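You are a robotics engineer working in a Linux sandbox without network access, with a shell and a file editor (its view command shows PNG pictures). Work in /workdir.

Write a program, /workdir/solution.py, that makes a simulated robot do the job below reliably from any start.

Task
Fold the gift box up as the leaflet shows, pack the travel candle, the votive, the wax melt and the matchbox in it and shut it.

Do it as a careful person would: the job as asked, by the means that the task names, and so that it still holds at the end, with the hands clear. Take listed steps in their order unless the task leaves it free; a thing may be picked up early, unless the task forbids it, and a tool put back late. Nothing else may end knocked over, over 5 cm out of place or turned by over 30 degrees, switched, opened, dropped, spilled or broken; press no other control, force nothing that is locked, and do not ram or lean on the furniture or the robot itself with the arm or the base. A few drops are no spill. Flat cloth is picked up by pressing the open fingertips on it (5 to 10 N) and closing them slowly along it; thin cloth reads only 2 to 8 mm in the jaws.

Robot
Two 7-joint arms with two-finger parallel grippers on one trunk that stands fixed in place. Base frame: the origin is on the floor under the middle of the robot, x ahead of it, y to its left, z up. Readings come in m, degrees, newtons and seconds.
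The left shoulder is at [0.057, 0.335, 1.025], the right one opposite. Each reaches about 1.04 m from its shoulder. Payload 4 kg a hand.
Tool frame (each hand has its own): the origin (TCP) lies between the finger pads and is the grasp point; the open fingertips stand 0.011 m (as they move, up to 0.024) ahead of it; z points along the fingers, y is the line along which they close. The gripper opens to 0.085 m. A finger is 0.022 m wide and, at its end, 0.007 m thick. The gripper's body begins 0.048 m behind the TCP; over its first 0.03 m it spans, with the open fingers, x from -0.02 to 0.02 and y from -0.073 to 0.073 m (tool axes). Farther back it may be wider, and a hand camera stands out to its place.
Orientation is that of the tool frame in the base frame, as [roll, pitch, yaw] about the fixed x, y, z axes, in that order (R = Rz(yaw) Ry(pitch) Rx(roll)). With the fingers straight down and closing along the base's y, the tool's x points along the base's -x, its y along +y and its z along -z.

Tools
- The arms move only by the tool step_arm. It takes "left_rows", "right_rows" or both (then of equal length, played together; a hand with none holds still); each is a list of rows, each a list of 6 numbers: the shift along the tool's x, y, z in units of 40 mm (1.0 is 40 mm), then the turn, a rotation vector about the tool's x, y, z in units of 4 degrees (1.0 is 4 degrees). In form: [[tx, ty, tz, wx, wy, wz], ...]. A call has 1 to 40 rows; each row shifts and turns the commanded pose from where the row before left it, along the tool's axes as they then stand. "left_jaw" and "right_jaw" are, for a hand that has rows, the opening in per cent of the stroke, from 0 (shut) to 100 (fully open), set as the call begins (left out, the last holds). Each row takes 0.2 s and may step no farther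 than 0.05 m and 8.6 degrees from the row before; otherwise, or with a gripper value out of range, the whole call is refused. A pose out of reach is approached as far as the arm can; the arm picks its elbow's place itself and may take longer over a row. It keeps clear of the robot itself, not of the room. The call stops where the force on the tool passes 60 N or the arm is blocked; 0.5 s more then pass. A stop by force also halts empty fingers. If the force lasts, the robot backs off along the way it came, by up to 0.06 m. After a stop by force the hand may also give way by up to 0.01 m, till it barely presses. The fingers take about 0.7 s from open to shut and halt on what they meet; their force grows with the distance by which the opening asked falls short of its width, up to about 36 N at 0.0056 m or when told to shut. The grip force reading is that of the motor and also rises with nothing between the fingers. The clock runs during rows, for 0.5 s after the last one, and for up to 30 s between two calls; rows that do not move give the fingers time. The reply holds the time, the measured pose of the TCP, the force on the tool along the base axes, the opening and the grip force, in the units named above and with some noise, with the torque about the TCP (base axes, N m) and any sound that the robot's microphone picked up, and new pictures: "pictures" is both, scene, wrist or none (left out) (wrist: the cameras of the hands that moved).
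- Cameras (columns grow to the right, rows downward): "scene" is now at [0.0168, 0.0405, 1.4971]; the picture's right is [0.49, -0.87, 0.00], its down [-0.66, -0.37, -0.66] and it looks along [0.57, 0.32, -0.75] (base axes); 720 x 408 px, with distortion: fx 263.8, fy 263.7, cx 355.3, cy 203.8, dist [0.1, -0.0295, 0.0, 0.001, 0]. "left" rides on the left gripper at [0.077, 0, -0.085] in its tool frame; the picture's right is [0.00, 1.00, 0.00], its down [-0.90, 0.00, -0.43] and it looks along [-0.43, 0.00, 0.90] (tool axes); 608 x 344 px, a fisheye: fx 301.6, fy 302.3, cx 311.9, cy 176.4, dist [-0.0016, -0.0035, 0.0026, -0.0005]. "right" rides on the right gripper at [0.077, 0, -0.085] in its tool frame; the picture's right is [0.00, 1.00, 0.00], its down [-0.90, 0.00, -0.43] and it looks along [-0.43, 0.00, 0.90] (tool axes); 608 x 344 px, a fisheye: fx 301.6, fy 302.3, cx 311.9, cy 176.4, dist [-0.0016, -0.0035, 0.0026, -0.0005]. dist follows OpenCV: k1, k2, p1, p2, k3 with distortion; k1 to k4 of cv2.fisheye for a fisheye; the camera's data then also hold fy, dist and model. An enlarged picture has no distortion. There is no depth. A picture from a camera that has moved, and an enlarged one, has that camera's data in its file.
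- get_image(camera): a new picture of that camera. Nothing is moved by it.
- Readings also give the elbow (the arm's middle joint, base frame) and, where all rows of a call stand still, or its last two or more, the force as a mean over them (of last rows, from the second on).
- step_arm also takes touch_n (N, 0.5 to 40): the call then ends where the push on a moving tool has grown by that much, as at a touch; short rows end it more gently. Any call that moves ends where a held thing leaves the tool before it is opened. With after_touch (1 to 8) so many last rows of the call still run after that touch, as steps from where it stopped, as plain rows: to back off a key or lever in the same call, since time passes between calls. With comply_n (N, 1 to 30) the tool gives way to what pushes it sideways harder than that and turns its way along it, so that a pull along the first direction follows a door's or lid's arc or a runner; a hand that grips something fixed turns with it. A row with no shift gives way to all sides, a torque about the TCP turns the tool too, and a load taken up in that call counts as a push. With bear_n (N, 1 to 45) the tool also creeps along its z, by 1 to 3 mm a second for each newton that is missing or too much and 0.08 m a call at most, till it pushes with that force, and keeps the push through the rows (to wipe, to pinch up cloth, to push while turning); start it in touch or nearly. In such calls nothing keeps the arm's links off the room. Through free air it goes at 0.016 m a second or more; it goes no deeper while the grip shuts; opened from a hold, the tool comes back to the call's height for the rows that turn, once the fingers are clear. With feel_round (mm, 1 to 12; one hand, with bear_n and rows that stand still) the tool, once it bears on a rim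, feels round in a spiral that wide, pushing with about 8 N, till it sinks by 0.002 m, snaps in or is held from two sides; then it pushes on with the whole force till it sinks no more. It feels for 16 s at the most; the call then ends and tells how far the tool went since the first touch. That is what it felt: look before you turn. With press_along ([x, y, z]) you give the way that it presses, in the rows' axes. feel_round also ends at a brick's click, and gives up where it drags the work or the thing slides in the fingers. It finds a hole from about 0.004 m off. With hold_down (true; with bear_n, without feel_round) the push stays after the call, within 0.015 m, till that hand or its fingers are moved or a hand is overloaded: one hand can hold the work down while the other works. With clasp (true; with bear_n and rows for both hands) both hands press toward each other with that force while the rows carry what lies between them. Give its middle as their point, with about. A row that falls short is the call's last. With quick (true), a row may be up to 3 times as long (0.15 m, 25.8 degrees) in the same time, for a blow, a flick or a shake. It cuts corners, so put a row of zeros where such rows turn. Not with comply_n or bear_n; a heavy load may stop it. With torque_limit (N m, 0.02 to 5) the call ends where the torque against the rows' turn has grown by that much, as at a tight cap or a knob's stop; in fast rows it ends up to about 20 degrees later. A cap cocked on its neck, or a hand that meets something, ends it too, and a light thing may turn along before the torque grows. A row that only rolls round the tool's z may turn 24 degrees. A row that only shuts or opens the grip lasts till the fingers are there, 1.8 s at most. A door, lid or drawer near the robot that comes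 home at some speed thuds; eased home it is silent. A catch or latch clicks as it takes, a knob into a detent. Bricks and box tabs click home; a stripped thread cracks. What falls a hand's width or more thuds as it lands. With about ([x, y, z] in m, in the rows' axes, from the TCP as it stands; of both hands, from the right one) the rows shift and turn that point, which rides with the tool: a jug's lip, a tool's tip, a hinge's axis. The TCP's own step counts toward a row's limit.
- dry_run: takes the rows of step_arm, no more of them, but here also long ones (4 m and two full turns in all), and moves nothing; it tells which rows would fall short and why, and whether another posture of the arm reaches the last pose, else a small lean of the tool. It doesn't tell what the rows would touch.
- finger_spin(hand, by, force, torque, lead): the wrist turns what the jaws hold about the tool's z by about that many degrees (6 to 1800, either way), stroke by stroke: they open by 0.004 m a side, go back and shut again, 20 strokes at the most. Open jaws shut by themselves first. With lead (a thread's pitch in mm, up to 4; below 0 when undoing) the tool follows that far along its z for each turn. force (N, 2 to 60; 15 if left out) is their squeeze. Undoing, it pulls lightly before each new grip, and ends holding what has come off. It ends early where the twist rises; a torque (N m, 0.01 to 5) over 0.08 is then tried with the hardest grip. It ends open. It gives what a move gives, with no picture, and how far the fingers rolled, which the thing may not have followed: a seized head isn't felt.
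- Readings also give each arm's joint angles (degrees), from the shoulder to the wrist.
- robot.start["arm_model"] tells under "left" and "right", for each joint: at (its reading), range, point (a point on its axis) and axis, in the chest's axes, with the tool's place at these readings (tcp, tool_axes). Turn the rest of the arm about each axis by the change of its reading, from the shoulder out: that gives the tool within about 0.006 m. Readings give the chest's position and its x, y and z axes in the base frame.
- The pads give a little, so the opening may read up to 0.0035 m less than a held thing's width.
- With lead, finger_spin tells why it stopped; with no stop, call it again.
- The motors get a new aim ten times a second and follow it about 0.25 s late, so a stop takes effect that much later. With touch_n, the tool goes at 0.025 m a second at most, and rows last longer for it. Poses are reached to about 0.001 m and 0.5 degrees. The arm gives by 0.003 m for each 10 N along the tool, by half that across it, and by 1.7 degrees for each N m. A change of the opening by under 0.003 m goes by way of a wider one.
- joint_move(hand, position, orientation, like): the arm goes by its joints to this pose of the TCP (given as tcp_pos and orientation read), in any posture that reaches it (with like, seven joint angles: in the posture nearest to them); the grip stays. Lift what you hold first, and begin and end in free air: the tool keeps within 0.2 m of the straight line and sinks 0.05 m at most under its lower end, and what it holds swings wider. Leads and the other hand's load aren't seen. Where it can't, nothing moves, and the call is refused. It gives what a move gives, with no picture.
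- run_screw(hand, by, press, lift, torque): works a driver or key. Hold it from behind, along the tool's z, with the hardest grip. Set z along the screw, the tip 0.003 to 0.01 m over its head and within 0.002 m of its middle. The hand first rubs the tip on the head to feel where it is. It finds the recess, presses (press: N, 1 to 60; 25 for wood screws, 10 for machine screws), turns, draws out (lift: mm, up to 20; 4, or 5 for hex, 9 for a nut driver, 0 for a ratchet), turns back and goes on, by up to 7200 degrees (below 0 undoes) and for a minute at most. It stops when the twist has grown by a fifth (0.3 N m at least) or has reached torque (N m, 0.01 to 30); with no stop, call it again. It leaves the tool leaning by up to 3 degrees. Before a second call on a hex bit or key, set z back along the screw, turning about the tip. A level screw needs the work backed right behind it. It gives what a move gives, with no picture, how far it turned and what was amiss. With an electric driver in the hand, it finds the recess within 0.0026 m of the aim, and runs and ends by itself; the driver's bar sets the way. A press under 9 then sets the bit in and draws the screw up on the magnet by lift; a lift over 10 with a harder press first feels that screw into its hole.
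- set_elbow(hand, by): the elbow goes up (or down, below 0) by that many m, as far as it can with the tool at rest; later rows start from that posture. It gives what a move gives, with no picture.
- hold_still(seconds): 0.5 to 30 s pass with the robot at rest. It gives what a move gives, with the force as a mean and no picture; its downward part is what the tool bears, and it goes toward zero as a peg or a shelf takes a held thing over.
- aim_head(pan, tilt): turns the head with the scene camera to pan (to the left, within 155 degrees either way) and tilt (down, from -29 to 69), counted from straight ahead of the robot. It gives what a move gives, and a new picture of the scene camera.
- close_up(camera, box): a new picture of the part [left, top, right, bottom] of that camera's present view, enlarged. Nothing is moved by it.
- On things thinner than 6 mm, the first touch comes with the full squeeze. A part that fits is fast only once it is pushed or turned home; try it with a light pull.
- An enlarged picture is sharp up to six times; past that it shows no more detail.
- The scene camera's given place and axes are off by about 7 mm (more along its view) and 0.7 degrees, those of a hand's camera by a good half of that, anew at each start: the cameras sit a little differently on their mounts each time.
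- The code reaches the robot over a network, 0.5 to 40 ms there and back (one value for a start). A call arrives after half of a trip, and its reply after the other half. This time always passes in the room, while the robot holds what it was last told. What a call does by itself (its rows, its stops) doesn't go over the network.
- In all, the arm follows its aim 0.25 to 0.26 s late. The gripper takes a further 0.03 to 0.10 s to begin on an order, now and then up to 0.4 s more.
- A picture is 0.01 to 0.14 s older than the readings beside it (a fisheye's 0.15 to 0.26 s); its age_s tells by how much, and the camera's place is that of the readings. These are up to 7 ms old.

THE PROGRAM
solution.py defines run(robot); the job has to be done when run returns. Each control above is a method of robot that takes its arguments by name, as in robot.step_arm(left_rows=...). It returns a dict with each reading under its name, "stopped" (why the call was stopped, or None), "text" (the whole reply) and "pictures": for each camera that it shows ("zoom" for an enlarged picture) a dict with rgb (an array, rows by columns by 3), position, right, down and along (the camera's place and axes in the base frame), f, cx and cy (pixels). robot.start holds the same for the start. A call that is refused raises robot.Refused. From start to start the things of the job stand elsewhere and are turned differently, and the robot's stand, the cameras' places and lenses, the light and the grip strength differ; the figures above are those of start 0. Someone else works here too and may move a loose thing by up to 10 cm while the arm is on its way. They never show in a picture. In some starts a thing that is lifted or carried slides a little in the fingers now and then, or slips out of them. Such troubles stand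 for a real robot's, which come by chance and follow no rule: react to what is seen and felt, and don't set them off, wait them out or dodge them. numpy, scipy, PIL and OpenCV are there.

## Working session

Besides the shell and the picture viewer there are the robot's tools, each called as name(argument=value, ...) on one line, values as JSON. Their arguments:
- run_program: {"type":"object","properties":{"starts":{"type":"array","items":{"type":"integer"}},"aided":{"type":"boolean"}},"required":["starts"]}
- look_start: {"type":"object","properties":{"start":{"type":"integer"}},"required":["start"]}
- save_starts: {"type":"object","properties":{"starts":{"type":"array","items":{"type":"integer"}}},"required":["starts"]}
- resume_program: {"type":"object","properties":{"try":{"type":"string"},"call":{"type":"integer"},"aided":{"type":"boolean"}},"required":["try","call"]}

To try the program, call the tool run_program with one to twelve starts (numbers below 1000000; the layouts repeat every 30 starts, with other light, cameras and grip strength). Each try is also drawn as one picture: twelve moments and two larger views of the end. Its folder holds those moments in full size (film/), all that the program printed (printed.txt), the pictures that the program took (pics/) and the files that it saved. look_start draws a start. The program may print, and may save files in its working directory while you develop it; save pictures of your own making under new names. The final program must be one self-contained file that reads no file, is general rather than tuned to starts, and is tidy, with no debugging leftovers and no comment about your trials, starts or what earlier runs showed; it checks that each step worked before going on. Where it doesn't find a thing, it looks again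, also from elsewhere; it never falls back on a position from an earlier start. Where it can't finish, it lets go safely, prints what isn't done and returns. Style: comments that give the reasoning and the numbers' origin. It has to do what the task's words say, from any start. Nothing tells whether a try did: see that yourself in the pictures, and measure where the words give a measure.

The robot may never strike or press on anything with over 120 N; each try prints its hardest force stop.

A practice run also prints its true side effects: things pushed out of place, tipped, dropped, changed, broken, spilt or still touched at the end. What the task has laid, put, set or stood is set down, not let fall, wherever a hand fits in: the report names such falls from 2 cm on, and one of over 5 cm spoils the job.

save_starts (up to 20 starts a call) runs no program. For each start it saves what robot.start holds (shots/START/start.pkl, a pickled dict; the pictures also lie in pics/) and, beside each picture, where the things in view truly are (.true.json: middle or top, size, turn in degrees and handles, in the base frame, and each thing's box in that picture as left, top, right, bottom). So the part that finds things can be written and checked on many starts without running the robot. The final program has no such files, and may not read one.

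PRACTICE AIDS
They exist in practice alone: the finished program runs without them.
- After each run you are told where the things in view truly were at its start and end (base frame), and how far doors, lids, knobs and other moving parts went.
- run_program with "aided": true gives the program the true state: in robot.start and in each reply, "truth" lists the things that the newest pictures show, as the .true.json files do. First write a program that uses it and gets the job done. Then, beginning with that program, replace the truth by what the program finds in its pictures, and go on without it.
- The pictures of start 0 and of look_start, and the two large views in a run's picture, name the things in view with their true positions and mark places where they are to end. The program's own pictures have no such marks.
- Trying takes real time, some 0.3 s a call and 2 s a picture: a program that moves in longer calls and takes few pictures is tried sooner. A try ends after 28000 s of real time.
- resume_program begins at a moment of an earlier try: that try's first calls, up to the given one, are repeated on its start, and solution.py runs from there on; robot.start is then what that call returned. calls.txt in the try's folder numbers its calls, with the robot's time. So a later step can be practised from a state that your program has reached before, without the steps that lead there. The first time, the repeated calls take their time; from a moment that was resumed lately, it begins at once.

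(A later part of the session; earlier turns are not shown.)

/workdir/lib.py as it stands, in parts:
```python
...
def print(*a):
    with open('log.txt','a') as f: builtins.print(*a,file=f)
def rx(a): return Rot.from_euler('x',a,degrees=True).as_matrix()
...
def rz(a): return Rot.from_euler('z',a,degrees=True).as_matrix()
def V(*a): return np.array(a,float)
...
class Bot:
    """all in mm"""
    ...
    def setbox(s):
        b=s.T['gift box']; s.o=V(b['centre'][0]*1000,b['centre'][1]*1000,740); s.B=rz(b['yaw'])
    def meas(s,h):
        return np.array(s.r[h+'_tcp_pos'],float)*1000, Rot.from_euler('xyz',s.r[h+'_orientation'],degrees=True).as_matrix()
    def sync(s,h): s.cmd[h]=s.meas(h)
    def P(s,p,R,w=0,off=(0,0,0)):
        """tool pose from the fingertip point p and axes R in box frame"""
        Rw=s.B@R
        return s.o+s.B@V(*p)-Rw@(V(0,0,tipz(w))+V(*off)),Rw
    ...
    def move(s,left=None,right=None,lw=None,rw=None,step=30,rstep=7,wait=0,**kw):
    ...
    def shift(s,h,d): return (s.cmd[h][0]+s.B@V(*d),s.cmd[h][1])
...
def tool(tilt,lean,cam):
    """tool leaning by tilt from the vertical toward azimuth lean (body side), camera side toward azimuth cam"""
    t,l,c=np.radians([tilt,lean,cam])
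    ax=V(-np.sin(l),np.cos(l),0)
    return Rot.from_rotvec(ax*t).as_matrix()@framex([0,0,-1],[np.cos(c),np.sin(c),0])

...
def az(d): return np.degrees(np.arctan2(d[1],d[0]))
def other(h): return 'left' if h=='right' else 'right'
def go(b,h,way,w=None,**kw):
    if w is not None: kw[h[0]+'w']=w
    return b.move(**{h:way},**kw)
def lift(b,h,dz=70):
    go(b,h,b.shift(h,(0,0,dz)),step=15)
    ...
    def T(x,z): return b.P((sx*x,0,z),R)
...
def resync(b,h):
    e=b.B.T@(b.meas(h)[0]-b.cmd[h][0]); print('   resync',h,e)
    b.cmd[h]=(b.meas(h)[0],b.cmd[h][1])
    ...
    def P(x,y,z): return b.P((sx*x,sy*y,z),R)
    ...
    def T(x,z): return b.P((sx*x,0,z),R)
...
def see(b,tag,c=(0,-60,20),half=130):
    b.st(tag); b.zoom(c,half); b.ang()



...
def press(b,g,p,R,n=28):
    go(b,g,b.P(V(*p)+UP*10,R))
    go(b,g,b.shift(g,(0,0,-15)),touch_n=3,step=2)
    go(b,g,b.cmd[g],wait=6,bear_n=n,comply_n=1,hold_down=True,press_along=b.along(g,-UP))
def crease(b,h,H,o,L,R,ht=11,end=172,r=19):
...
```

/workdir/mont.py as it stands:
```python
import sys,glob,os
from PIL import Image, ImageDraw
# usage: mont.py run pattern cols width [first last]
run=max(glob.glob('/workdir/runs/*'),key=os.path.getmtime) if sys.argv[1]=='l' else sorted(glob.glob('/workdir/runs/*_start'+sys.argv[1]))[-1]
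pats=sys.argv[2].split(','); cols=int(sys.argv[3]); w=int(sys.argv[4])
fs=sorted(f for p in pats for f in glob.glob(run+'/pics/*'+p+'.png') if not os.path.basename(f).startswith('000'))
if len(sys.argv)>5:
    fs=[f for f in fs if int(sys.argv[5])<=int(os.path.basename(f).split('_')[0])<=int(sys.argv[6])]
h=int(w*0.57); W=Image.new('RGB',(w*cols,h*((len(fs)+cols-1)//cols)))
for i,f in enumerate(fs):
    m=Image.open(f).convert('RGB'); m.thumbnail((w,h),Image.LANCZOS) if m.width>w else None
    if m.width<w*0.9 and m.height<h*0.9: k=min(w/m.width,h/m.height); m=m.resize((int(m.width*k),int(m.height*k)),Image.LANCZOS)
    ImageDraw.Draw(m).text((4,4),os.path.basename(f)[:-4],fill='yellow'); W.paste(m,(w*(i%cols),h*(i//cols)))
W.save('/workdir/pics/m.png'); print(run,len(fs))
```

View /workdir/runs/028_start1/film.png

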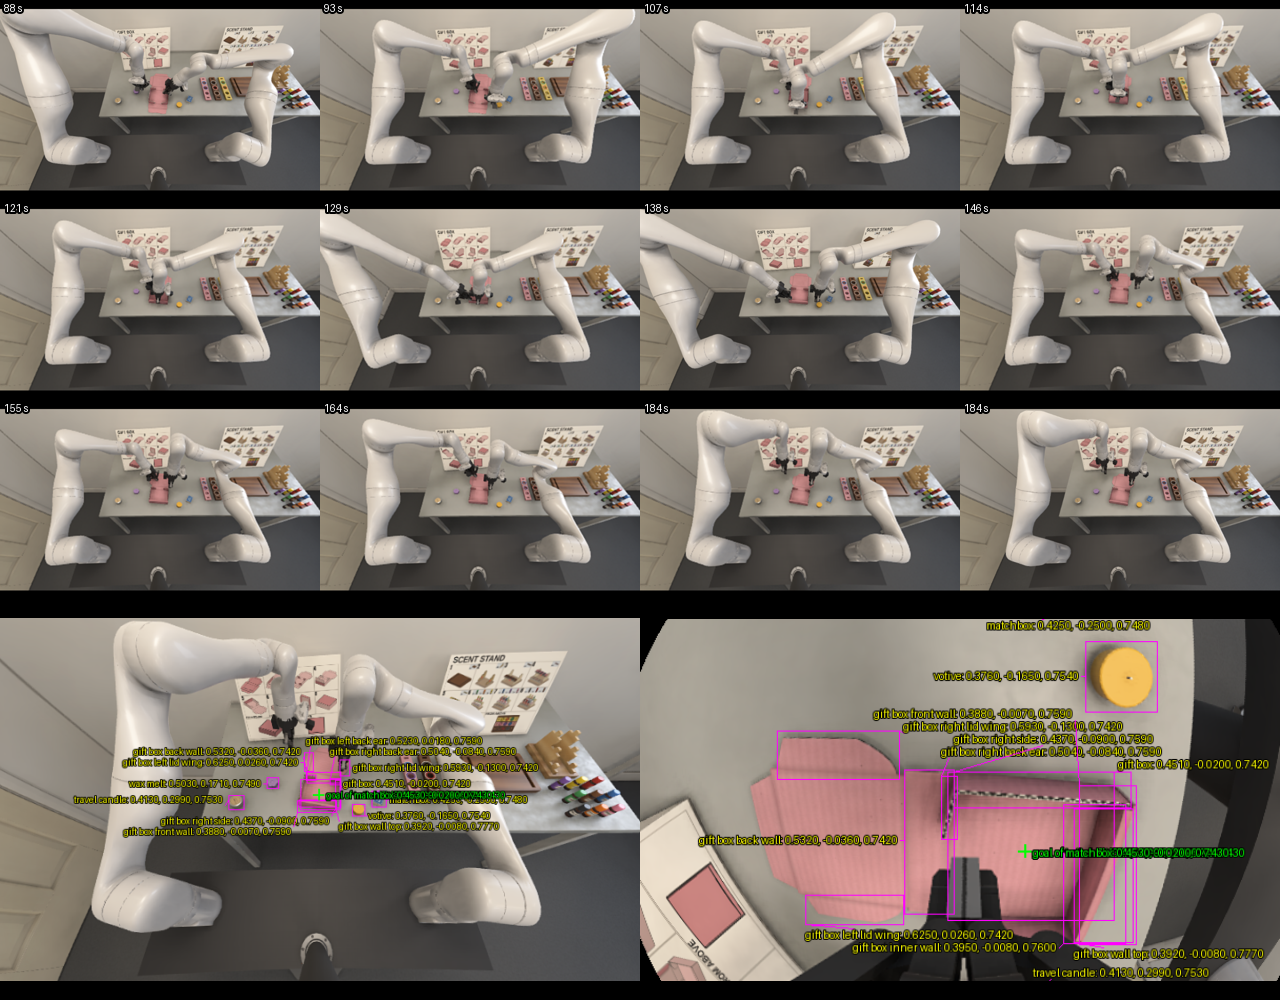

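```bash
cd /workdir && python3 - <<'E'
import pickle,pprint
s=pickle.load(open('shots/1/start.pkl','rb'))
print([k for k in s])
pprint.pprint(s['arm_model'],width=200,compact=True)
s2=pickle.load(open('shots/7/start.pkl','rb'))
for k in s2:
    if k not in('pictures','arm_model','text','truth'): print(k,s2[k])
E
cat runs/027_start1/calls.txt | head -50 | tr '\n' ';'
```

```text
['stopped', 'text', 'time', 'left_tcp_pos', 'left_orientation', 'left_wrist_force', 'left_moment', 'left_gripper_width', 'left_gripper_force', 'left_joint angles', 'left_elbow', 'right_tcp_pos', 'right_orientation', 'right_wrist_force', 'right_moment', 'right_gripper_width', 'right_gripper_force', 'right_joint angles', 'right_elbow', 'chest position', 'chest axes', 'head pan, tilt', 'pictures', 'arm_model']
{'left': {'at': [3.66, 18.6, -31.65, 85.3, 9.82, 78.87, 144.11],
          'axis': [[0.0, 0.0, -1.0], [0.0638, 0.998, 0.0], [0.3182, -0.0203, 0.9478], [0.5507, 0.8178, -0.1674], [0.7951, -0.5749, -0.1929], [0.5859, 0.8104, 0.0], [0.0001, 0.0, -1.0]],
          'point': [[0.06, 0.33, -0.1284], [0.0603, 0.3354, 0.0], [0.1277, 0.3374, 0.1994], [0.1911, 0.328, 0.3999], [0.3534, 0.2029, 0.3607], [0.4375, 0.1419, 0.3403], [0.4374, 0.1417, 0.1728]],
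          'range': [[-175.0, 175.0], [-126.0, 126.0], [-175.0, 175.0], [2.0, 145.0], [-175.0, 175.0], [-117.0, 117.0], [-175.0, 175.0]],
          'slides': [False, False, False, False, False, False, False],
          'tcp': [0.4374, 0.1417, 0.0308],
          'tool_axes': [[-1.0, -0.0003, -0.0001], [-0.0003, 1.0, 0.0], [0.0001, 0.0, -1.0]]},
 'right': {'at': [0.6, 19.77, -37.76, 82.11, 12.06, 82.19, 141.66],
           'axis': [[0.0, 0.0, 1.0], [-0.0105, 0.9999, 0.0], [-0.3382, -0.0036, -0.9411], [-0.5845, 0.7845, 0.2071], [-0.777, -0.6148, 0.1357], [-0.6205, 0.7842, 0.0001], [-0.0001, -0.0002, 1.0]],
           'point': [[0.06, -0.33, -0.1284], [0.0601, -0.3354, 0.0], [0.1313, -0.341, 0.198], [0.1987, -0.3353, 0.3973], [0.3569, -0.2021, 0.3703], [0.4391, -0.1369, 0.356], [0.439, -0.1367, 0.1885]],
           'range': [[-175.0, 175.0], [-126.0, 126.0], [-175.0, 175.0], [2.0, 145.0], [-175.0, 175.0], [-117.0, 117.0], [-175.0, 175.0]],
           'slides': [False, False, False, False, False, False, False],
           'tcp': [0.4391, -0.1367, 0.0465],
           'tool_axes': [[-1.0, -0.0003, -0.0001], [-0.0003, 1.0, 0.0002], [0.0001, 0.0002, -1.0]]}}
stopped None
time 0.0
left_tcp_pos [0.3737, -0.0444, 1.0734]
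left_orientation [180.0, 0.0, -180.0]
left_wrist_force [-0.5, 0.4, 0.1]
left_moment [0.0, 0.02, -0.03]
left_gripper_width 0.0853
left_gripper_force 0.1
left_joint angles [54.6, 24.5, 7.8, 70.2, -3.2, 85.6, 132.7]
left_elbow [0.1677, 0.1922, 1.4062]
right_tcp_pos [0.3438, -0.5113, 1.0752]
right_orientation [180.0, 0.0, 180.0]
right_wrist_force [0.1, 0.0, -0.8]
right_moment [0.02, -0.02, 0.01]
right_gripper_width 0.0853
right_gripper_force 0.1
right_joint angles [-13.5, 3.5, 20.8, 97.7, -1.3, 79.0, -145.5]
right_elbow [0.085, -0.3402, 1.4462]
chest position [0.0001, -0.0001, 1.0247]
chest axes [[1.0, 0.0004, 0.0], [-0.0004, 1.0, 0.0], [0.0, 0.0, 1.0]]
head pan, tilt [-24.4, 55.8]
1 1.7 s step_arm;2 2.8 s step_arm;3 4.5 s step_arm;4 6.5 s step_arm;5 8.0 s step_arm;6 9.5 s step_arm;7 11.2 s step_arm;8 13.1 s step_arm;9 15.8 s step_arm;10 20.0 s step_arm;11 22.5 s step_arm;12 24.1 s step_arm;13 27.8 s step_arm;14 29.1 s step_arm;15 31.2 s step_arm;16 34.7 s step_arm;17 35.8 s step_arm;18 37.3 s step_arm;19 39.5 s step_arm;20 41.3 s step_arm;21 42.8 s step_arm;22 42.8 s close_up;23 47.2 s step_arm;24 48.8 s step_arm;25 50.2 s step_arm;26 52.1 s step_arm;27 53.6 s step_arm;28 55.0 s step_arm;29 56.8 s step_arm;30 58.7 s step_arm;31 61.4 s step_arm;32 65.5 s step_arm;33 68.0 s step_arm;34 69.7 s step_arm;35 73.2 s step_arm;36 74.3 s step_arm;37 76.5 s step_arm;38 80.7 s step_arm;39 81.8 s step_arm;40 83.4 s step_arm;41 85.5 s step_arm;42 86.6 s step_arm;43 88.3 s step_arm;44 88.3 s close_up;45 88.3 s get_image;46 92.4 s step_arm;47 93.3 s step_arm;48 95.0 s step_arm;49 96.9 s step_arm;50 99.0 s step_arm;
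```

```bash
cd /workdir && cat > kin.py <<'E'
import numpy as np
from scipy.spatial.transform import Rotation as Rot
SH=np.array([60.,335.,1025.]); UPPER,FORE,HANDL=421.,314.5,309.5
LIM=np.array([175,126,175,145,175,117,175.])
MIR=np.diag([1.,-1,1])
def Rz(a): c,s=np.cos(a),np.sin(a); return np.array([[c,-s,0],[s,c,0],[0,0,1]])
def Ry(a): c,s=np.cos(a),np.sin(a); return np.array([[c,0,s],[0,1,0],[-s,0,c]])
def fk(h,q):
    q=np.radians(q); A=Rz(-q[0])@Ry(q[1]); E=SH+A[:,2]*UPPER
    A=A@Rz(q[2])@Ry(q[3]); W=E+A[:,2]*FORE; A=A@Rz(q[4])@Ry(q[5])@Rz(q[6]); p=W+A[:,2]*HANDL
    if h=='right': return MIR@p,MIR@A@MIR,MIR@E,MIR@W
    return p,A,E,W
def swivel(h,q):
    p,R,E,W=fk('left',q); n=W-SH; n/=np.linalg.norm(n); u=np.array([0,0,1.])-n*n[2]; u/=np.linalg.norm(u); v=np.cross(u,n)
    return np.degrees(np.arctan2((E-SH)@v,(E-SH)@u))
if __name__=='__main__':
    import pickle
    np.set_printoptions(suppress=True,precision=2,linewidth=200)
    for i in range(0,30,2):
        s=pickle.load(open(f'shots/{i}/start.pkl','rb'))
        for h in('left','right'):
            q=s[h+'_joint angles']; p,R,E,W=fk(h,q)
            Rt=Rot.from_euler('xyz',s[h+'_orientation'],degrees=True).as_matrix()
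            print(i,h,q,p-np.array(s[h+'_tcp_pos'])*1000,Rot.from_matrix(R.T@Rt).as_rotvec(degrees=True),round(swivel(h,q)))
E
python3 kin.py
```

```text
0 left [-29.7, 40.9, -67.0, 85.1, 37.9, 79.1, 140.6] [11.3   4.35 -7.64] [  0.06   0.1  179.99] 43
0 right [9.2, 23.2, -32.4, 80.2, 12.4, 80.1, 138.4] [ 6.74 -3.02 -2.42] [   0.07   -0.   -179.99] 15
2 left [-18.1, 24.1, -40.6, 92.6, 16.5, 69.5, 154.1] [ 7.92  5.7  -3.12] [  -0.07   -0.06 -179.98] 18
2 right [-17.6, 26.5, -49.6, 80.2, 20.1, 82.4, 148.4] [ 9.27 -4.81 -3.85] [   0.01    0.09 -179.98] 25
4 left [-21.0, 27.6, -49.1, 90.8, 21.6, 71.6, 148.3] [ 9.16  4.71 -4.39] [  0.2   -0.07 179.92] 24
4 right [-26.8, 35.2, -67.4, 87.1, 32.8, 79.5, 137.2] [12.1  -2.98 -6.36] [   0.05   -0.09 -179.99] 39
6 left [13.9, 21.1, 34.4, 86.7, -12.1, 75.9, -158.3] [-6.79  5.86  3.2 ] [ -0.07   0.03 179.95] -15
6 right [18.2, 23.4, -21.1, 80.2, 8.4, 77.9, 140.6] [ 4.31 -3.7  -1.03] [   0.04   -0.05 -179.93] 10
8 left [19.8, 23.3, 34.7, 85.2, -13.4, 75.7, -164.0] [-6.65  6.84  3.22] [  -0.03   -0.05 -179.97] -16
8 right [1.2, 32.6, -38.1, 72.5, 19.7, 81.3, 142.3] [ 7.26 -2.84 -4.22] [   0.06    0.05 -179.96] 23
10 left [-17.0, 27.6, -33.6, 85.7, 15.7, 71.4, 161.4] [ 6.89  6.31 -3.03] [ -0.06  -0.01 180.  ] 17
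10 right [-8.3, 34.2, -46.8, 82.4, 25.2, 74.3, 139.6] [ 8.   -3.64 -5.34] [  0.1   -0.08 179.97] 28
12 left [52.5, 26.7, 3.6, 80.0, -1.7, 73.4, 131.2] [0.31 6.06 0.61] [  -0.06   -0.04 -180.  ] -2
12 right [-3.6, 31.0, 39.3, 78.1, -19.5, 77.7, -137.0] [-6.84 -3.04  4.4 ] [  -0.02   -0.01 -179.97] -22
14 left [-26.0, 37.8, -74.5, 80.8, 36.2, 87.9, 133.9] [12.86  1.39 -6.96] [ -0.05  -0.11 179.96] 46
14 right [-32.1, 37.3, -72.7, 91.2, 36.2, 78.6, 135.2] [12.49 -3.81 -6.91] [  0.07   0.02 179.91] 43
16 left [49.0, 35.6, 9.1, 52.6, -5.3, 92.2, 138.2] [-0.26  7.04  1.42] [  -0.09   -0.05 -179.98] -6
16 right [-5.3, 7.6, 30.0, 106.0, -4.1, 67.4, -143.4] [-6.49 -4.79  1.55] [ -0.07  -0.06 179.94] -5
18 left [34.1, 25.5, 66.4, 86.2, -23.4, 83.5, -147.1] [-12.57   6.14   5.61] [ -0.09   0.04 179.95] -31
18 right [1.7, 33.7, -37.1, 75.6, 20.1, 77.2, 141.5] [ 6.69 -3.96 -4.18] [   0.01    0.04 -179.98] 22
20 left [-27.5, 38.4, -72.4, 86.7, 36.8, 81.8, 133.5] [12.61  2.4  -7.45] [ -0.08   0.05 179.96] 44
20 right [-12.6, 30.2, -49.7, 78.1, 22.8, 82.0, 143.6] [ 9.26 -4.38 -4.81] [  0.07  -0.06 179.91] 27
22 left [6.6, 33.9, -33.1, 70.4, 17.9, 80.7, 142.0] [ 5.86  3.44 -3.83] [  0.08  -0.09 179.99] 21
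22 right [129.1, -41.7, 84.9, 96.5, 41.5, 88.5, 132.7] [ -1.52 -19.53  -7.87] [ -0.01   0.04 179.92] 57
24 left [53.2, 25.9, 4.6, 76.4, -2.0, 77.6, 131.4] [1.08 6.05 1.25] [ -0.25  -0.   179.96] -2
24 right [-6.3, 6.5, 29.6, 108.1, -3.5, 66.3, -142.8] [-6.12 -4.17  0.99] [  -0.02   -0.02 -179.95] -4
26 left [-20.1, 31.3, -46.9, 86.9, 23.5, 72.0, 150.1] [ 8.89  5.05 -4.32] [ -0.06  -0.04 179.97] 26
26 right [-13.0, 30.1, -50.4, 77.7, 23.0, 82.6, 143.6] [ 9.75 -3.63 -4.24] [ -0.12  -0.05 179.99] 28
28 left [-6.0, 22.3, -28.4, 83.8, 10.7, 76.6, 156.9] [ 5.87  6.01 -2.02] [  -0.01   -0.02 -179.99] 13
28 right [-9.7, 17.6, -44.5, 88.5, 12.5, 79.0, 144.1] [ 8.99 -4.38 -2.16] [ -0.04  -0.03 179.95] 16
```

```bash
cd /workdir && sed -i 's/@Rz(q\[6\]); p=/@Rz(q[6]+np.pi); p=/' kin.py && python3 - <<'E'
s=open('kin.py').read().split("if __name__")[0]
s+='''
def wrap(a): return (a+180)%360-180
def ik(h,p,R,psi):
    """joint angles, elbow, wrist for swivel psi (outward positive); None out of reach"""
    if h=='right': p,R=MIR@p,MIR@R@MIR
    W=p-R[:,2]*HANDL; d=np.linalg.norm(W-SH)
    if d>UPPER+FORE-1: return None
    n=(W-SH)/d; u=np.array([0,0,1.])-n*n[2]; u/=np.linalg.norm(u); v=np.cross(u,n)
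    a=(UPPER**2-FORE**2+d*d)/(2*d); s=np.radians(psi)
    E=SH+n*a+np.sqrt(max(UPPER**2-a*a,0))*(u*np.cos(s)+v*np.sin(s))
    e=(E-SH)/UPPER; f=(W-E)/FORE
    q1=-np.arctan2(e[1],e[0]); q2=np.arccos(e[2]); A=Rz(-q1)@Ry(q2); g=A.T@f
    q3=np.arctan2(g[1],g[0]); q4=np.arccos(np.clip(g[2],-1,1)); A=A@Rz(q3)@Ry(q4); g=A.T@R[:,2]
    q5=np.arctan2(g[1],g[0]); q6=np.arccos(np.clip(g[2],-1,1)); A=(A@Rz(q5)@Ry(q6)).T@R
    q=wrap(np.degrees([q1,q2,q3,q4,q5,q6,np.arctan2(A[1,0],A[0,0])-np.pi]))
    return (q,MIR@E,MIR@W) if h=='right' else (q,E,W)
'''
open('kin.py','w').write(s)
E
cat > e2.py <<'E'
def run(robot):
    b=Bot(robot); b.o=V(0,0,740); b.B=np.eye(3)
    def rep(tag):
        for h in ('left','right'):
            q=b.r[h+'_joint angles']; print(tag,round(b.r['time'],1),h,V(*q),'psi',round(swivel(h,q)), 'model',ik(h,*b.meas(h),swivel(h,q))[0])
    def both(x,y,z,t,l,c,**k):
        b.move(left=b.P((x,y,z),tool(t,l,c)),right=b.P((x,-y,z),tool(t,-l,-c)),step=45,rstep=8.5,**k); rep((x,y,z,t,l,c))
    rep('start')
    both(450,150,200,0,0,-90); both(450,150,200,0,0,0); both(450,150,200,0,0,0,wait=10); both(600,150,200,0,0,0); both(350,150,120,0,0,0)
    both(450,150,120,0,0,60); both(450,150,120,0,0,0); both(450,150,120,30,90,0); both(450,150,120,30,0,0); both(450,150,120,30,180,0); both(450,150,200,0,0,0)
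    b.r=robot.set_elbow(hand='left',by=-0.08); rep('elbow'); print(b.r['text'][:300])
    both(450,150,200,0,0,0,wait=10); both(500,150,200,0,0,0); both(400,150,200,0,0,0)
    p,R=b.P((450,-150,200),tool(0,0,-100)); q=ik('right',p,R,30)[0]; print('like',q)
    b.r=robot.joint_move(hand='right',position=list(p/1000),orientation=list(Rot.from_matrix(R).as_euler('xyz',degrees=True)),like=list(q)); rep('jm'); print(b.r['text'][:300])
    b.sync('right'); b.move(right=b.shift('right',(50,0,0))); rep('after')
    r=robot.dry_run(right_rows=[[0,0,0,0,0,40]]); print(r)
    r=robot.dry_run(right_rows=[[0,0,0,0,0,-40]]); print(r)
    r=robot.dry_run(right_rows=[[-8,0,0,0,0,0]]); print(r)
E
cat lib.py kin.py e2.py > solution.py
```

```text
(no output)
```

run_program(starts=[1], aided=true)

```text
start 1: the program ran to its end; ended at 40 s after 20 calls; force stops 0; side effects: none; picture: runs/029_start1/film.png
truly, at the start (base frame, m): gift box middle [0.456, -0.012, 0.741], turned -96.0 degrees; travel candle middle [0.413, 0.299, 0.753], turned 32.0 degrees; gift box inside top [0.457, -0.013, 0.743], turned -96.0 degrees; votive middle [0.376, -0.165, 0.754], turned -50.0 degrees; wax melt middle [0.503, 0.171, 0.749], turned 31.0 degrees; matchbox middle [0.425, -0.25, 0.748], turned -29.0 degrees; gift box left side middle [0.466, 0.076, 0.741], turned to 0.0 degrees (shut 90.0, open 0.0); gift box left front ear middle [0.384, 0.085, 0.741], turned to 0.0 degrees (shut 90.0, open 0.0); gift box right side middle [0.446, -0.101, 0.741], turned to 0.0 degrees (shut 90.0, open 0.0); gift box left back ear middle [0.546, 0.067, 0.741], turned to 0.0 degrees (shut 90.0, open 0.0); gift box right front ear middle [0.364, -0.091, 0.741], turned to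 0.0 degrees (shut 90.0, open 0.0); gift box right back ear middle [0.526, -0.11, 0.741], turned to 0.0 degrees (shut 90.0, open 0.0); gift box front wall middle [0.374, -0.003, 0.741], turned to -0.0 degrees (shut 90.0, open 0.0); gift box wall top middle [0.354, -0.001, 0.741], turned to 0.0 degrees (shut 90.0, open 0.0); gift box inner wall middle [0.333, 0.001, 0.741], turned to 0.0 degrees (shut 90.0, open 0.0); gift box back wall middle [0.537, -0.021, 0.741], turned to -0.0 degrees (shut 90.0, open 0.0)
truly, at the end (base frame, m): gift box middle [0.456, -0.012, 0.741], turned -96.0 degrees; travel candle middle [0.413, 0.299, 0.753], turned 32.0 degrees; gift box inside top [0.457, -0.013, 0.743], turned -96.0 degrees; votive middle [0.376, -0.165, 0.754], turned -50.0 degrees; wax melt middle [0.503, 0.171, 0.749], turned 31.0 degrees; matchbox middle [0.425, -0.25, 0.748], turned -29.0 degrees; gift box right back ear middle [0.526, -0.11, 0.741], turned to 0.0 degrees (shut 90.0, open 0.0); gift box left front ear middle [0.384, 0.085, 0.741], turned to 0.0 degrees (shut 90.0, open 0.0); gift box right side middle [0.446, -0.101, 0.741], turned to 0.0 degrees (shut 90.0, open 0.0); gift box left side middle [0.466, 0.076, 0.741], turned to 0.0 degrees (shut 90.0, open 0.0); gift box right lid wing middle [0.606, -0.109, 0.741], turned to 0.0 degrees (shut 90.0, open 0.0); gift box back wall middle [0.537, -0.021, 0.741], turned to -0.0 degrees (shut 90.0, open 0.0); gift box right front ear middle [0.364, -0.091, 0.741], turned to 0.0 degrees (shut 90.0, open 0.0); gift box front wall middle [0.374, -0.003, 0.741], turned to -0.0 degrees (shut 90.0, open 0.0); gift box wall top middle [0.354, -0.001, 0.741], turned to 0.0 degrees (shut 90.0, open 0.0);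 gift box lid middle [0.613, -0.03, 0.741], turned to -0.0 degrees (shut 90.0, open 0.0)
truly, parts that move: gift box left side turns from 90 (shut) to 0 (open) degrees: 0 at the start, 0 to 0 on the way, 0 at the end; gift box left front ear turns from 90 (shut) to 0 (open) degrees: 0 at the start, 0 to 0 on the way, 0 at the end; gift box right side turns from 90 (shut) to 0 (open) degrees: 0 at the start, 0 to 0 on the way, 0 at the end; gift box left back ear turns from 90 (shut) to 0 (open) degrees: 0 at the start, 0 to 0 on the way, 0 at the end; gift box right front ear turns from 90 (shut) to 0 (open) degrees: 0 at the start, 0 to 0 on the way, 0 at the end; gift box right back ear turns from 90 (shut) to 0 (open) degrees: 0 at the start, 0 to 0 on the way, 0 at the end; gift box front wall turns from 90 (shut) to 0 (open) degrees: -0 at the start, -0 to -0 on the way, -0 at the end; gift box wall top turns from 90 (shut) to 0 (open) degrees: 0 at the start, 0 to 0 on the way, 0 at the end
```

```bash
cd /workdir && ./L | cut -c1-900
```

```text
/workdir/runs/029_start1
start 0.0 left [  3.7  18.6 -31.7  85.3   9.8  78.9 144.1] psi 12 model [  3.6  18.  -32.6  85.8   9.8  79.  143.2]
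start 0.0 right [  0.6  19.8 -37.8  82.1  12.1  82.2 141.7] psi 16 model [  0.4  19.1 -38.9  82.7  12.   82.4 140.7]
(450, 150, 200, 0, 0, -90) 2.8 left [ 15.5  21.8 -12.8  96.    5.2  63.   60.2] psi 5 model [ 16.2  21.7 -12.9  96.1   5.2  63.   59.4]
(450, 150, 200, 0, 0, -90) 2.8 right [ 12.1  22.2 -17.5  95.7   7.4  63.4  58.2] psi 8 model [ 12.8  21.9 -17.7  95.9   7.4  63.5  57.3]
(450, 150, 200, 0, 0, 0) 5.5 left [ 28.8  20.8   5.7  96.5  -2.4  62.9 -22.4] psi -2 model [ 29.5  21.3   5.6  96.   -2.4  63.  -23.2]
(450, 150, 200, 0, 0, 0) 5.5 right [ 25.5  20.7   1.5  96.6  -0.7  62.6 -23.8] psi -1 model [ 26.3  21.    1.5  96.3  -0.8  62.6 -24.6]
(450, 150, 200, 0, 0, 0) 8.2 left [ 28.7  20.9   5.6  96.5  -2.4  62.9 -22.3] psi -2 model [ 29.4  21.3   5.5  96.   -2.3  63.  -23.1]
(450, 150, 200, 0, 0, 0) 8.2 right [ 25.5  20.7   1.4  96.6  -0.7  62.6 -23.6] psi -1 model [ 26.2  21.    1.4  96.3  -0.8  62.6 -24.4]
(600, 150, 200, 0, 0, 0) 9.5 left [ 21.3  39.4   6.3  64.4  -4.2  76.8 -15.3] psi -4 model [ 21.9  39.8   6.3  63.8  -4.2  76.9 -16. ]
(600, 150, 200, 0, 0, 0) 9.5 right [ 19.4  39.1   2.5  65.   -1.9  76.  -16.8] psi -2 model [ 19.9  39.4   2.5  64.5  -1.9  76.2 -17.4]
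(350, 150, 120, 0, 0, 0) 12.0 left [ 36.   18.    5.4 119.7  -2.5  42.4 -28.9] psi -2 model [ 36.8  18.5   5.3 119.1  -2.6  42.5 -29.8]
(350, 150, 120, 0, 0, 0) 12.0 right [ 31.4  17.4  -0.2 120.   -0.1  42.4 -31.3] psi 0 model [ 32.3  17.7  -0.2 119.6  -0.2  42.5 -32.2]
(450, 150, 120, 0, 0, 60) 14.8 left [ 39.1  27.5  20.5 104.3 -12.2  50.3 -73. ] psi -10 model [ 39.5  28.3  20.  103.4 -12.2  50.4 -73.9]
(450, 150, 120, 0, 0, 60) 14.8 right [ 35.4  27.3  15.3 104.2  -9.3  49.7 -75.5] psi -7 model [ 35.9  28.   15.  103.4  -9.3  49.8 -76.3]
(450, 150, 120, 0, 0, 0) 16.9 left [ 27.8  26.9   4.5 103.7  -2.7  49.6 -22. ] psi -2 model [ 28.5  27.3   4.4 103.2  -2.7  49.7 -22.8]
(450, 150, 120, 0, 0, 0) 16.9 right [ 24.3  27.   -0.3 103.8   0.2  49.2 -24.6] psi 0 model [ 25.2  27.2  -0.3 103.4   0.2  49.3 -25.3]
(450, 150, 120, 30, 90, 0) 18.3 left [-14.2  30.  -22.1 113.6 -30.7  39.8  19.3] psi 11 model [-13.6  29.4 -22.5 114.1 -30.9  39.4  18.5]
(450, 150, 120, 30, 90, 0) 18.3 right [-16.6  30.5 -25.5 113.5 -27.9  38.9  16.9] psi 13 model [-16.1  29.9 -25.9 114.2 -28.2  38.5  16.1]
(450, 150, 120, 30, 0, 0) 19.8 left [ 16.1  47.9  -3.1  72.3  -7.2  88.4 -16.9] psi 2 model [ 16.7  48.   -3.1  72.   -7.4  88.4 -17.5]
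(450, 150, 120, 30, 0, 0) 19.8 right [ 14.8  48.2  -5.7  72.   -5.6  88.2 -18. ] psi 4 model [ 15.4  48.1  -5.7  71.9  -6.   88.2 -18.5]
(450, 150, 120, 30, 180, 0) 22.2 left [ 70.1  21.   40.1 133.4  29.1   6.  -63.3] psi -15 model [ 69.4  22.2  38.  131.9  31.5   6.6 -67.1]
(450, 150, 120, 30, 180, 0) 22.2 right [ 69.5  20.8  39.3 133.4  35.1   6.2 -69.3] psi -14 model [ 68.9  22.1  37.2 131.9  37.1   6.8 -72.8]
(450, 150, 200, 0, 0, 0) 24.1 left [ 26.7  20.9   2.7  96.4  -1.1  62.8 -23.7] psi -1 model [ 27.5  21.2   2.7  96.   -1.1  62.9 -24.5]
(450, 150, 200, 0, 0, 0) 24.1 right [ 23.9  20.7  -1.   96.4   0.4  62.7 -24.8] psi 0 model [ 24.7  20.9  -1.   96.1   0.4  62.8 -25.6]
elbow 27.4 left [ 72.6  40.2  81.1  98.  -40.6  78.2  15.9] psi -49 model [ 70.8  41.6  78.4  96.1 -41.6  77.8  14.5]
elbow 27.4 right [ 24.   20.7  -0.9  96.4   0.4  62.7 -24.9] psi 0 model [ 24.8  20.9  -0.9  96.1   0.5  62.8 -25.7]
time: 27.4
left_tcp_pos: [0.4489, 0.1488, 0.9637]
left_orientation: [-179.9, 0.1, 0.0]
left_wrist_force: [0.8, -0.3, 0.2]
left_moment: [0.03, 0.0, 0.0]
left_gripper_width: 0.0854
left_gripper_force: 0.0
left_joint angles: [72.6, 40.2, 81.1, 98.0, -40.6, 78.2, 15.9]
left_elbow: [0.1492, 0.0688, 1.342
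(450, 150, 200, 0, 0, 0) 30.1 left [ 72.5  40.2  81.   98.  -40.5  78.2  15.8] psi -48 model [ 70.7  41.5  78.3  96.  -41.5  77.8  14.5]
(450, 150, 200, 0, 0, 0) 30.1 right [ 24.   20.7  -0.9  96.4   0.4  62.7 -24.9] psi 0 model [ 24.8  21.   -0.9  96.1   0.5  62.8 -25.7]
(500, 150, 200, 0, 0, 0) 31.0 left [ 63.6  44.4  77.2  88.8 -43.3  82.2  16.4] psi -51 model [ 62.   45.8  75.   86.7 -44.1  81.9  15.1]
(500, 150, 200, 0, 0, 0) 31.0 right [ 22.   26.6  -0.3  86.9   0.1  66.5 -22.2] psi 0 model [ 22.7  26.8  -0.3  86.6   0.1  66.7 -22.9]
(400, 150, 200, 0, 0, 0) 32.1 left [ 82.5  36.9  87.3 106.1 -38.3  75.5  15.2] psi -47 model [ 80.3  38.2  83.8 104.1 -39.5  75.1  13.7]
(400, 150, 200, 0, 0, 0) 32.1 right [ 26.7  15.3  -1.8 104.4   0.7  60.  -28.6] psi 1 model [ 27.6  15.6  -1.8 104.1   0.7  60.1 -29.4]
like [ -12.5   30.7  -58.    96.1   27.7   68.9 -152.1]
jm 38.9 left [ 82.3  37.   87.1 105.9 -38.2  75.7  15.2] psi -47 model [ 80.1  38.3  83.6 103.9 -39.4  75.3  13.7]
jm 38.9 right [  -9.6   30.   -51.8   94.9   25.    67.7 -148.1] psi 27 model [ -10.1   29.1  -53.2   95.8   24.7   67.9 -149.1]
time: 38.9
left_tcp_pos: [0.3996, 0.1507, 0.9658]
left_orientation: [-179.9, 0.1, 0.0]
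left_wrist_force: [-0.3, 0.3, -1.4]
left_moment: [0.0, -0.02, 0.01]
left_gripper_width: 0.0854
left_gripper_force: 0.1
left_joint angles: [82.3, 37.0, 87.1, 105.9, -38.2, 75.7, 15.2]
left_elbow: [0.1083, 0.0764, 1
after 39.8 left [ 82.3  37.   87.1 105.9 -38.2  75.7  15.2] psi -47 model [ 80.1  38.2  83.7 103.9 -39.4  75.3  13.7]
after 39.8 right [  -7.6   36.   -50.3   85.5   28.1   72.2 -145.9] psi 30 model [  -8.    35.   -51.4   86.4   27.8   72.4 -146.7]
{'stopped': None, 'text': 'right hand would fall short: row 1 (row 1: joint 6, 7 at its end (1 is at the shoulder); short by 0.002 m and 48.0 degrees; another posture of the arm reaches the last pose)', 'right hand would fall short': 'row 1 (row 1: joint 6, 7 at its end (1 is at the shoulder); short by 0.002 m and 48.0 degrees; another posture of the arm reaches the last pose)', 'truth': [{'name': 'gift box', 'centre': [0.456, -0.012, 0.741], 'size': [0.143, 0.128, 0.003], 'yaw': -96.0, 'tilt': 0, 'foot_top_z': [0.74, 0.743]}, {'name': 'travel candle', 'centre': [0.413, 0.299, 0.753], 'size': [0.048, 0.048, 0.026], 'yaw': 32.0, 'tilt': 0, 'foot_top_z': [0.74, 0.766]}, {'name': 'gift box inside', 'top': [0.457, -0.013, 0.743], 'size': [0.116, 0.091], 'yaw': -96.0}, {'name': 'votive', 'centre': [0.376, -0.165, 0.754], 'size': [0.041, 0.041, 0.028], 'yaw': -50.0, 'tilt': 0, 'foot_top_z': [0
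{'stopped': None, 'text': 'every row is in reach', 'every row is in reach': '', 'truth': [{'name': 'gift box', 'centre': [0.456, -0.012, 0.741], 'size': [0.143, 0.128, 0.003], 'yaw': -96.0, 'tilt': 0, 'foot_top_z': [0.74, 0.743]}, {'name': 'travel candle', 'centre': [0.413, 0.299, 0.753], 'size': [0.048, 0.048, 0.026], 'yaw': 32.0, 'tilt': 0, 'foot_top_z': [0.74, 0.766]}, {'name': 'gift box inside', 'top': [0.457, -0.013, 0.743], 'size': [0.116, 0.091], 'yaw': -96.0}, {'name': 'votive', 'centre': [0.376, -0.165, 0.754], 'size': [0.041, 0.041, 0.028], 'yaw': -50.0, 'tilt': 0, 'foot_top_z': [0.74, 0.768]}, {'name': 'wax melt', 'centre': [0.503, 0.171, 0.749], 'size': [0.046, 0.042, 0.018], 'yaw': 31.0, 'tilt': 0, 'foot_top_z': [0.74, 0.758]}, {'name': 'matchbox', 'centre': [0.425, -0.25, 0.748], 'size': [0.053, 0.036, 0.017], 'yaw': -29.0, 'tilt': 0, 'foot_top_z': [0.74, 0.757]}, {'name': 
{'stopped': None, 'text': 'right hand would fall short: row 1 (row 1: joint 4 at its end (1 is at the shoulder); short by 0.008 m and 0.0 degrees; no clear posture reaches the last pose from here; it does with the tool turned by [15.0, -3.0, 0.0] degrees about the base axes)', 'right hand would fall short': 'row 1 (row 1: joint 4 at its end (1 is at the shoulder); short by 0.008 m and 0.0 degrees; no clear posture reaches the last pose from here; it does with the tool turned by [15.0, -3.0, 0.0] degrees about the base axes)', 'truth': [{'name': 'gift box', 'centre': [0.456, -0.012, 0.741], 'size': [0.143, 0.128, 0.003], 'yaw': -96.0, 'tilt': 0, 'foot_top_z': [0.74, 0.743]}, {'name': 'travel candle', 'centre': [0.413, 0.299, 0.753], 'size': [0.048, 0.048, 0.026], 'yaw': 32.0, 'tilt': 0, 'foot_top_z': [0.74, 0.766]}, {'name': 'gift box inside', 'top': [0.457, -0.013, 0.743], 'size': [0.116
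```

```bash
cd /workdir && cat kin.py >> lib.py && cat >> lib.py <<'E'
def params(h,p,R):
    z=R[:,2]; lean=-z[:2]; tilt=np.degrees(np.arccos(-z[2])); l=az(lean)
    x=(tool(tilt,l,0).T@R)[:,0]; cam=-az(x)
    W=p-z*HANDL; head=az(W-(SH if h=='left' else MIR@SH))
    return tilt*V(np.cos(np.radians(l)),np.sin(np.radians(l))),head+wrap(cam-head)
def via(b,h,tg,n=6):
    (p0,R0),(p1,R1)=b.cmd[h],tg; l0,c0=params(h,p0,R0); l1,c1=params(h,p1,R1); way=[]
    for t in np.arange(1,n+1)/n:
        l=l0+(l1-l0)*t; way.append((p0+(p1-p0)*t,tool(np.linalg.norm(l),az(l),c0+(c1-c0)*t)))
    print('  via',h,ik(h,p1,R1,0)[0])
    return way
def travel(b,lw=None,rw=None,**tg):
    b.move(**{h:via(b,h,t) for h,t in tg.items()},lw=lw,rw=rw,step=45,rstep=8.5)
E
cat > e1.py <<'E'
def run(robot):
    b=Bot(robot); b.setbox()
    lift(b,'left',30); lift(b,'right',30)
    travel(b,right=b.P((170,0,110),tool(0,0,180)),rw=0)
    for h in ('left','right'):
        b.r=robot.set_elbow(hand=h,by=0.3); print(b.r['time'],b.r[h+'_joint angles'],swivel(h,b.r[h+'_joint angles']))
    for h,sx in (('right',1),('left',-1)):
        g=other(h); RH=tool(28,90+90*sx,90); R=tool(0,0,90-90*sx)
        if sx>0: R=tool(0,0,0)
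        travel(b,**{g:b.P((-25*sx,160,90),RH),h:b.P((125*sx,160,90),R)},lw=0,rw=0)
        press(b,g,(-25*sx,160,2),RH)
        crease(b,h,V(67*sx,160,0),V(sx,0,0),25.4,R)
        go(b,h,b.P((125*sx,160,80),R))
        lift(b,g); resync(b,g)
        see(b,'wing',(0,160,20),150); b.setbox()
E
cat lib.py e1.py > solution.py; python3 - <<'E'
exec(open('/workdir/lib.py').read().replace("with open('log.txt','a') as f: builtins.print(*a,file=f)","builtins.print(*a)"))
for t,l,c in((0,0,30),(28,100,-50),(35,-120,100)):
    print(params('left',V(450,0,800),tool(t,l,c)))
B=rz(-96)
for h,t,l,c,x in(('left',28,180,90,-25),('right',0,0,0,125),('right',28,0,90,25),('left',0,0,180,-125)):
    R=B@tool(t,l,c); print(h,ik(h,V(456,-12,740)+B@V(x,160,0)-R[:,2]*24,R,0))
E
```

```text
(array([-0., -0.]), np.float64(30.0))
(array([-4.9, 27.6]), np.float64(-50.000000000000014))
(array([-17.5, -30.3]), np.float64(100.0))
left (array([ 17.7,  59.6,   0. ,  70.8, -37. ,  49.9,  12.7]), array([ 405.9,  224.7, 1238.2]), array([ 634.1,  151.8, 1034.5]))
right (array([  18.6,   52.7,    0. ,   78.4,    0. ,   48.9, -114.6]), array([ 377.4, -228.5, 1280.3]), array([ 602.1, -153. , 1073.5]))
right (array([ 13.2,  54.4,   0. ,  84.1, -43.4,  40.2,  14.3]), array([ 393.3, -256.9, 1270. ]), array([ 596.1, -209.3, 1034.5]))
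left (array([  22.8,   57.7,    0. ,   66.3,    0. ,   55.9, -106.8]), array([ 388.1,  196.8, 1249.7]), array([ 628.2,   95.6, 1073.5]))
```

```bash
cd /workdir && python3 - <<'E'
s=open('lib.py').read()
s=s.replace("def params(h,p,R):","def params(h,p,R,q7=0):").replace("head+wrap(cam-head)\n","head+(k:=q7*(1 if h=='right' else -1))+wrap(cam-head-k)\n").replace("l0,c0=params(h,p0,R0)","l0,c0=params(h,p0,R0,b.r[h+'_joint angles'][6])")
open('lib.py','w').write(s)
E
cat lib.py e1.py > solution.py
```

```text
(no output)
```

resume_program(try="027_start1", call=80, aided=true)

```text
start 1: the program crashed; ended at 150 s after 6 calls; force stops 0; side effects: none; picture: runs/030_start1/film.png
truly, at the start (base frame, m): gift box middle [0.456, -0.012, 0.741], turned -96.0 degrees; travel candle middle [0.413, 0.299, 0.753], turned 32.0 degrees; gift box inside top [0.457, -0.013, 0.743], turned -96.0 degrees; votive middle [0.376, -0.165, 0.754], turned -50.0 degrees; wax melt middle [0.503, 0.171, 0.749], turned 31.0 degrees; matchbox middle [0.425, -0.25, 0.748], turned -29.0 degrees; gift box left side middle [0.466, 0.076, 0.741], turned to 0.0 degrees (shut 90.0, open 0.0); gift box left front ear middle [0.384, 0.085, 0.741], turned to 0.0 degrees (shut 90.0, open 0.0); gift box right side middle [0.446, -0.101, 0.741], turned to 0.0 degrees (shut 90.0, open 0.0); gift box left back ear middle [0.546, 0.067, 0.741], turned to 0.0 degrees (shut 90.0, open 0.0); gift box right front ear middle [0.364, -0.091, 0.741], turned to 0.0 degrees (shut 90.0, open 0.0); gift box right back ear middle [0.526, -0.11, 0.741], turned to 0.0 degrees (shut 90.0, open 0.0); gift box front wall middle [0.374, -0.003, 0.741], turned to -0.0 degrees (shut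 90.0, open 0.0); gift box wall top middle [0.354, -0.001, 0.741], turned to 0.0 degrees (shut 90.0, open 0.0); gift box inner wall middle [0.333, 0.001, 0.741], turned to 0.0 degrees (shut 90.0, open 0.0); gift box back wall middle [0.537, -0.021, 0.741], turned to -0.0 degrees (shut 90.0, open 0.0)
truly, at the end (base frame, m): gift box middle [0.458, -0.013, 0.741], turned -96.0 degrees; travel candle middle [0.413, 0.299, 0.753], turned 32.0 degrees; gift box inside top [0.46, -0.013, 0.743], turned -96.0 degrees; votive middle [0.376, -0.165, 0.754], turned -50.0 degrees; wax melt middle [0.503, 0.171, 0.749], turned 31.0 degrees; matchbox middle [0.425, -0.25, 0.748], turned -29.0 degrees; gift box left front ear middle [0.403, 0.044, 0.759], turned to 89.4 degrees (shut 90.0, open 0.0); gift box wall top middle [0.397, -0.007, 0.777], turned to 87.2 degrees (shut 90.0, open 0.0); gift box left side middle [0.466, 0.058, 0.759], turned to 88.7 degrees (shut 90.0, open 0.0); gift box inner wall middle [0.401, -0.007, 0.76], turned to 91.6 degrees (shut 90.0, open 0.0); gift box front wall middle [0.394, -0.006, 0.759], turned to 89.1 degrees (shut 90.0, open 0.0); gift box right front ear middle [0.392, -0.057, 0.759], turned to 89.4 degrees (shut 90.0, open 0.0); gift box right side middle [0.451, -0.085, 0.759], turned to 88.7 degrees (shut 90.0, open 0.0); gift box left back ear middle [0.526, 0.032, 0.759], turned to 84.7 degrees (shut 90.0, open 0.0); gift box right back ear middle [0.516, -0.071, 0.759], turned to 80.8 degrees (shut 90.0, open 0.0); gift box back wall middle [0.54, -0.022, 0.742], turned to 0.1 degrees (shut 90.0, open 0.0)
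truly, parts that move: gift box left side turns from 90 (shut) to 0 (open) degrees: 0 at the start, 0 to 88.7 on the way, 88.7 at the end; gift box left front ear turns from 90 (shut) to 0 (open) degrees: 0 at the start, 0 to 89.4 on the way, 89.4 at the end; gift box right side turns from 90 (shut) to 0 (open) degrees: 0 at the start, 0 to 88.7 on the way, 88.7 at the end; gift box left back ear turns from 90 (shut) to 0 (open) degrees: 0 at the start, 0 to 84.7 on the way, 84.7 at the end; gift box right front ear turns from 90 (shut) to 0 (open) degrees: 0 at the start, 0 to 89.4 on the way, 89.4 at the end; gift box right back ear turns from 90 (shut) to 0 (open) degrees: 0 at the start, 0 to 80.8 on the way, 80.8 at the end; gift box front wall turns from 90 (shut) to 0 (open) degrees: -0 at the start, -0 to 89.1 on the way, 89.1 at the end; gift box wall top turns from 90 (shut) to 0 (open) degrees: 0 at the start, 0 to 87.2 on the way, 87.2 at the end
solution.py:231: RuntimeWarning: invalid value encountered in arccos
  z=R[:,2]; lean=-z[:2]; tilt=np.degrees(np.arccos(-z[2])); l=az(lean)
  r = _umath_linalg.det(a, signature=signature)
Traceback (most recent call last):
  File "solution.py", line 252, in run
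    travel(b,**{g:b.P((-25*sx,160,90),RH),h:b.P((125*sx,160,90),R)},lw=0,rw=0)
    ~~~~~~^^^^^^^^^^^^^^^^^^^^^^^^^^^^^^^^^^^^^^^^^^^^^^^^^^^^^^^^^^^^^^^^^^^^
  File "solution.py", line 242, in travel
    b.move(**{h:via(b,h,t) for h,t in tg.items()},lw=lw,rw=rw,step=45,rstep=8.5)
    ~~~~~~^^^^^^^^^^^^^^^^^^^^^^^^^^^^^^^^^^^^^^^^^^^^^^^^^^^^^^^^^^^^^^^^^^^^^^
  File "solution.py", line 53, in move
    n=max(n,int(np.ceil(np.linalg.norm(tg[h][0]-cur[h][0])/step-1e-6)),int(np.ceil(np.degrees(Rot.from_matrix(cur[h][1].T@tg[h][1]).magnitude())/rstep-1e-6)))
                                                                                              ~~~~~~~~~~~~~~~^^^^^^^^^^^^^^^^^^^^^^
  File "scipy/spatial/transform/_rotation.pyx", line 1159, in scipy.spatial.transform._rotation.Rotation.from_matrix
numpy.linalg.LinAlgError: SVD did not converge
```

```bash
cd /workdir && ./L; python3 mont.py l zoom 2 700 103 200
```

```text
/workdir/runs/030_start1
  via right [ 21.9  26.    0.  108.3   0.   45.7  62.1]
147.7 [-19.9, 44.7, -51.3, 117.5, -2.3, 21.8, 169.2] 33.973083661194075
149.6 [9.1, 27.4, -17.0, 107.8, 10.7, 46.5, 52.4] 8.273329503866542
  via left [ 17.7  52.3   0.   67.9 -32.7  58.3   5.5]
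  via right [  18.4   45.5    0.    74.3    0.    60.2 -114.4]
                                                                                              ~~~~~~~~~~~~~~~^^^^^^^^^^^^^^^^^^^^^^
  File "scipy/spatial/transform/_rotation.pyx", line 1159, in scipy.spatial.transform._rotation.Rotation.from_matrix
    u, s, vh = gufunc(a, signature=signature)
               ~~~~~~^^^^^^^^^^^^^^^^^^^^^^^^
    raise LinAlgError("SVD did not converge")
numpy.linalg.LinAlgError: SVD did not converge
/workdir/runs/030_start1 1
```

```bash
cd /workdir && sed -i 's/np.arccos(-z\[2\])/np.arccos(np.clip(-z[2],-1,1))/' lib.py && cat lib.py e1.py > solution.py
```

```text
(no output)
```

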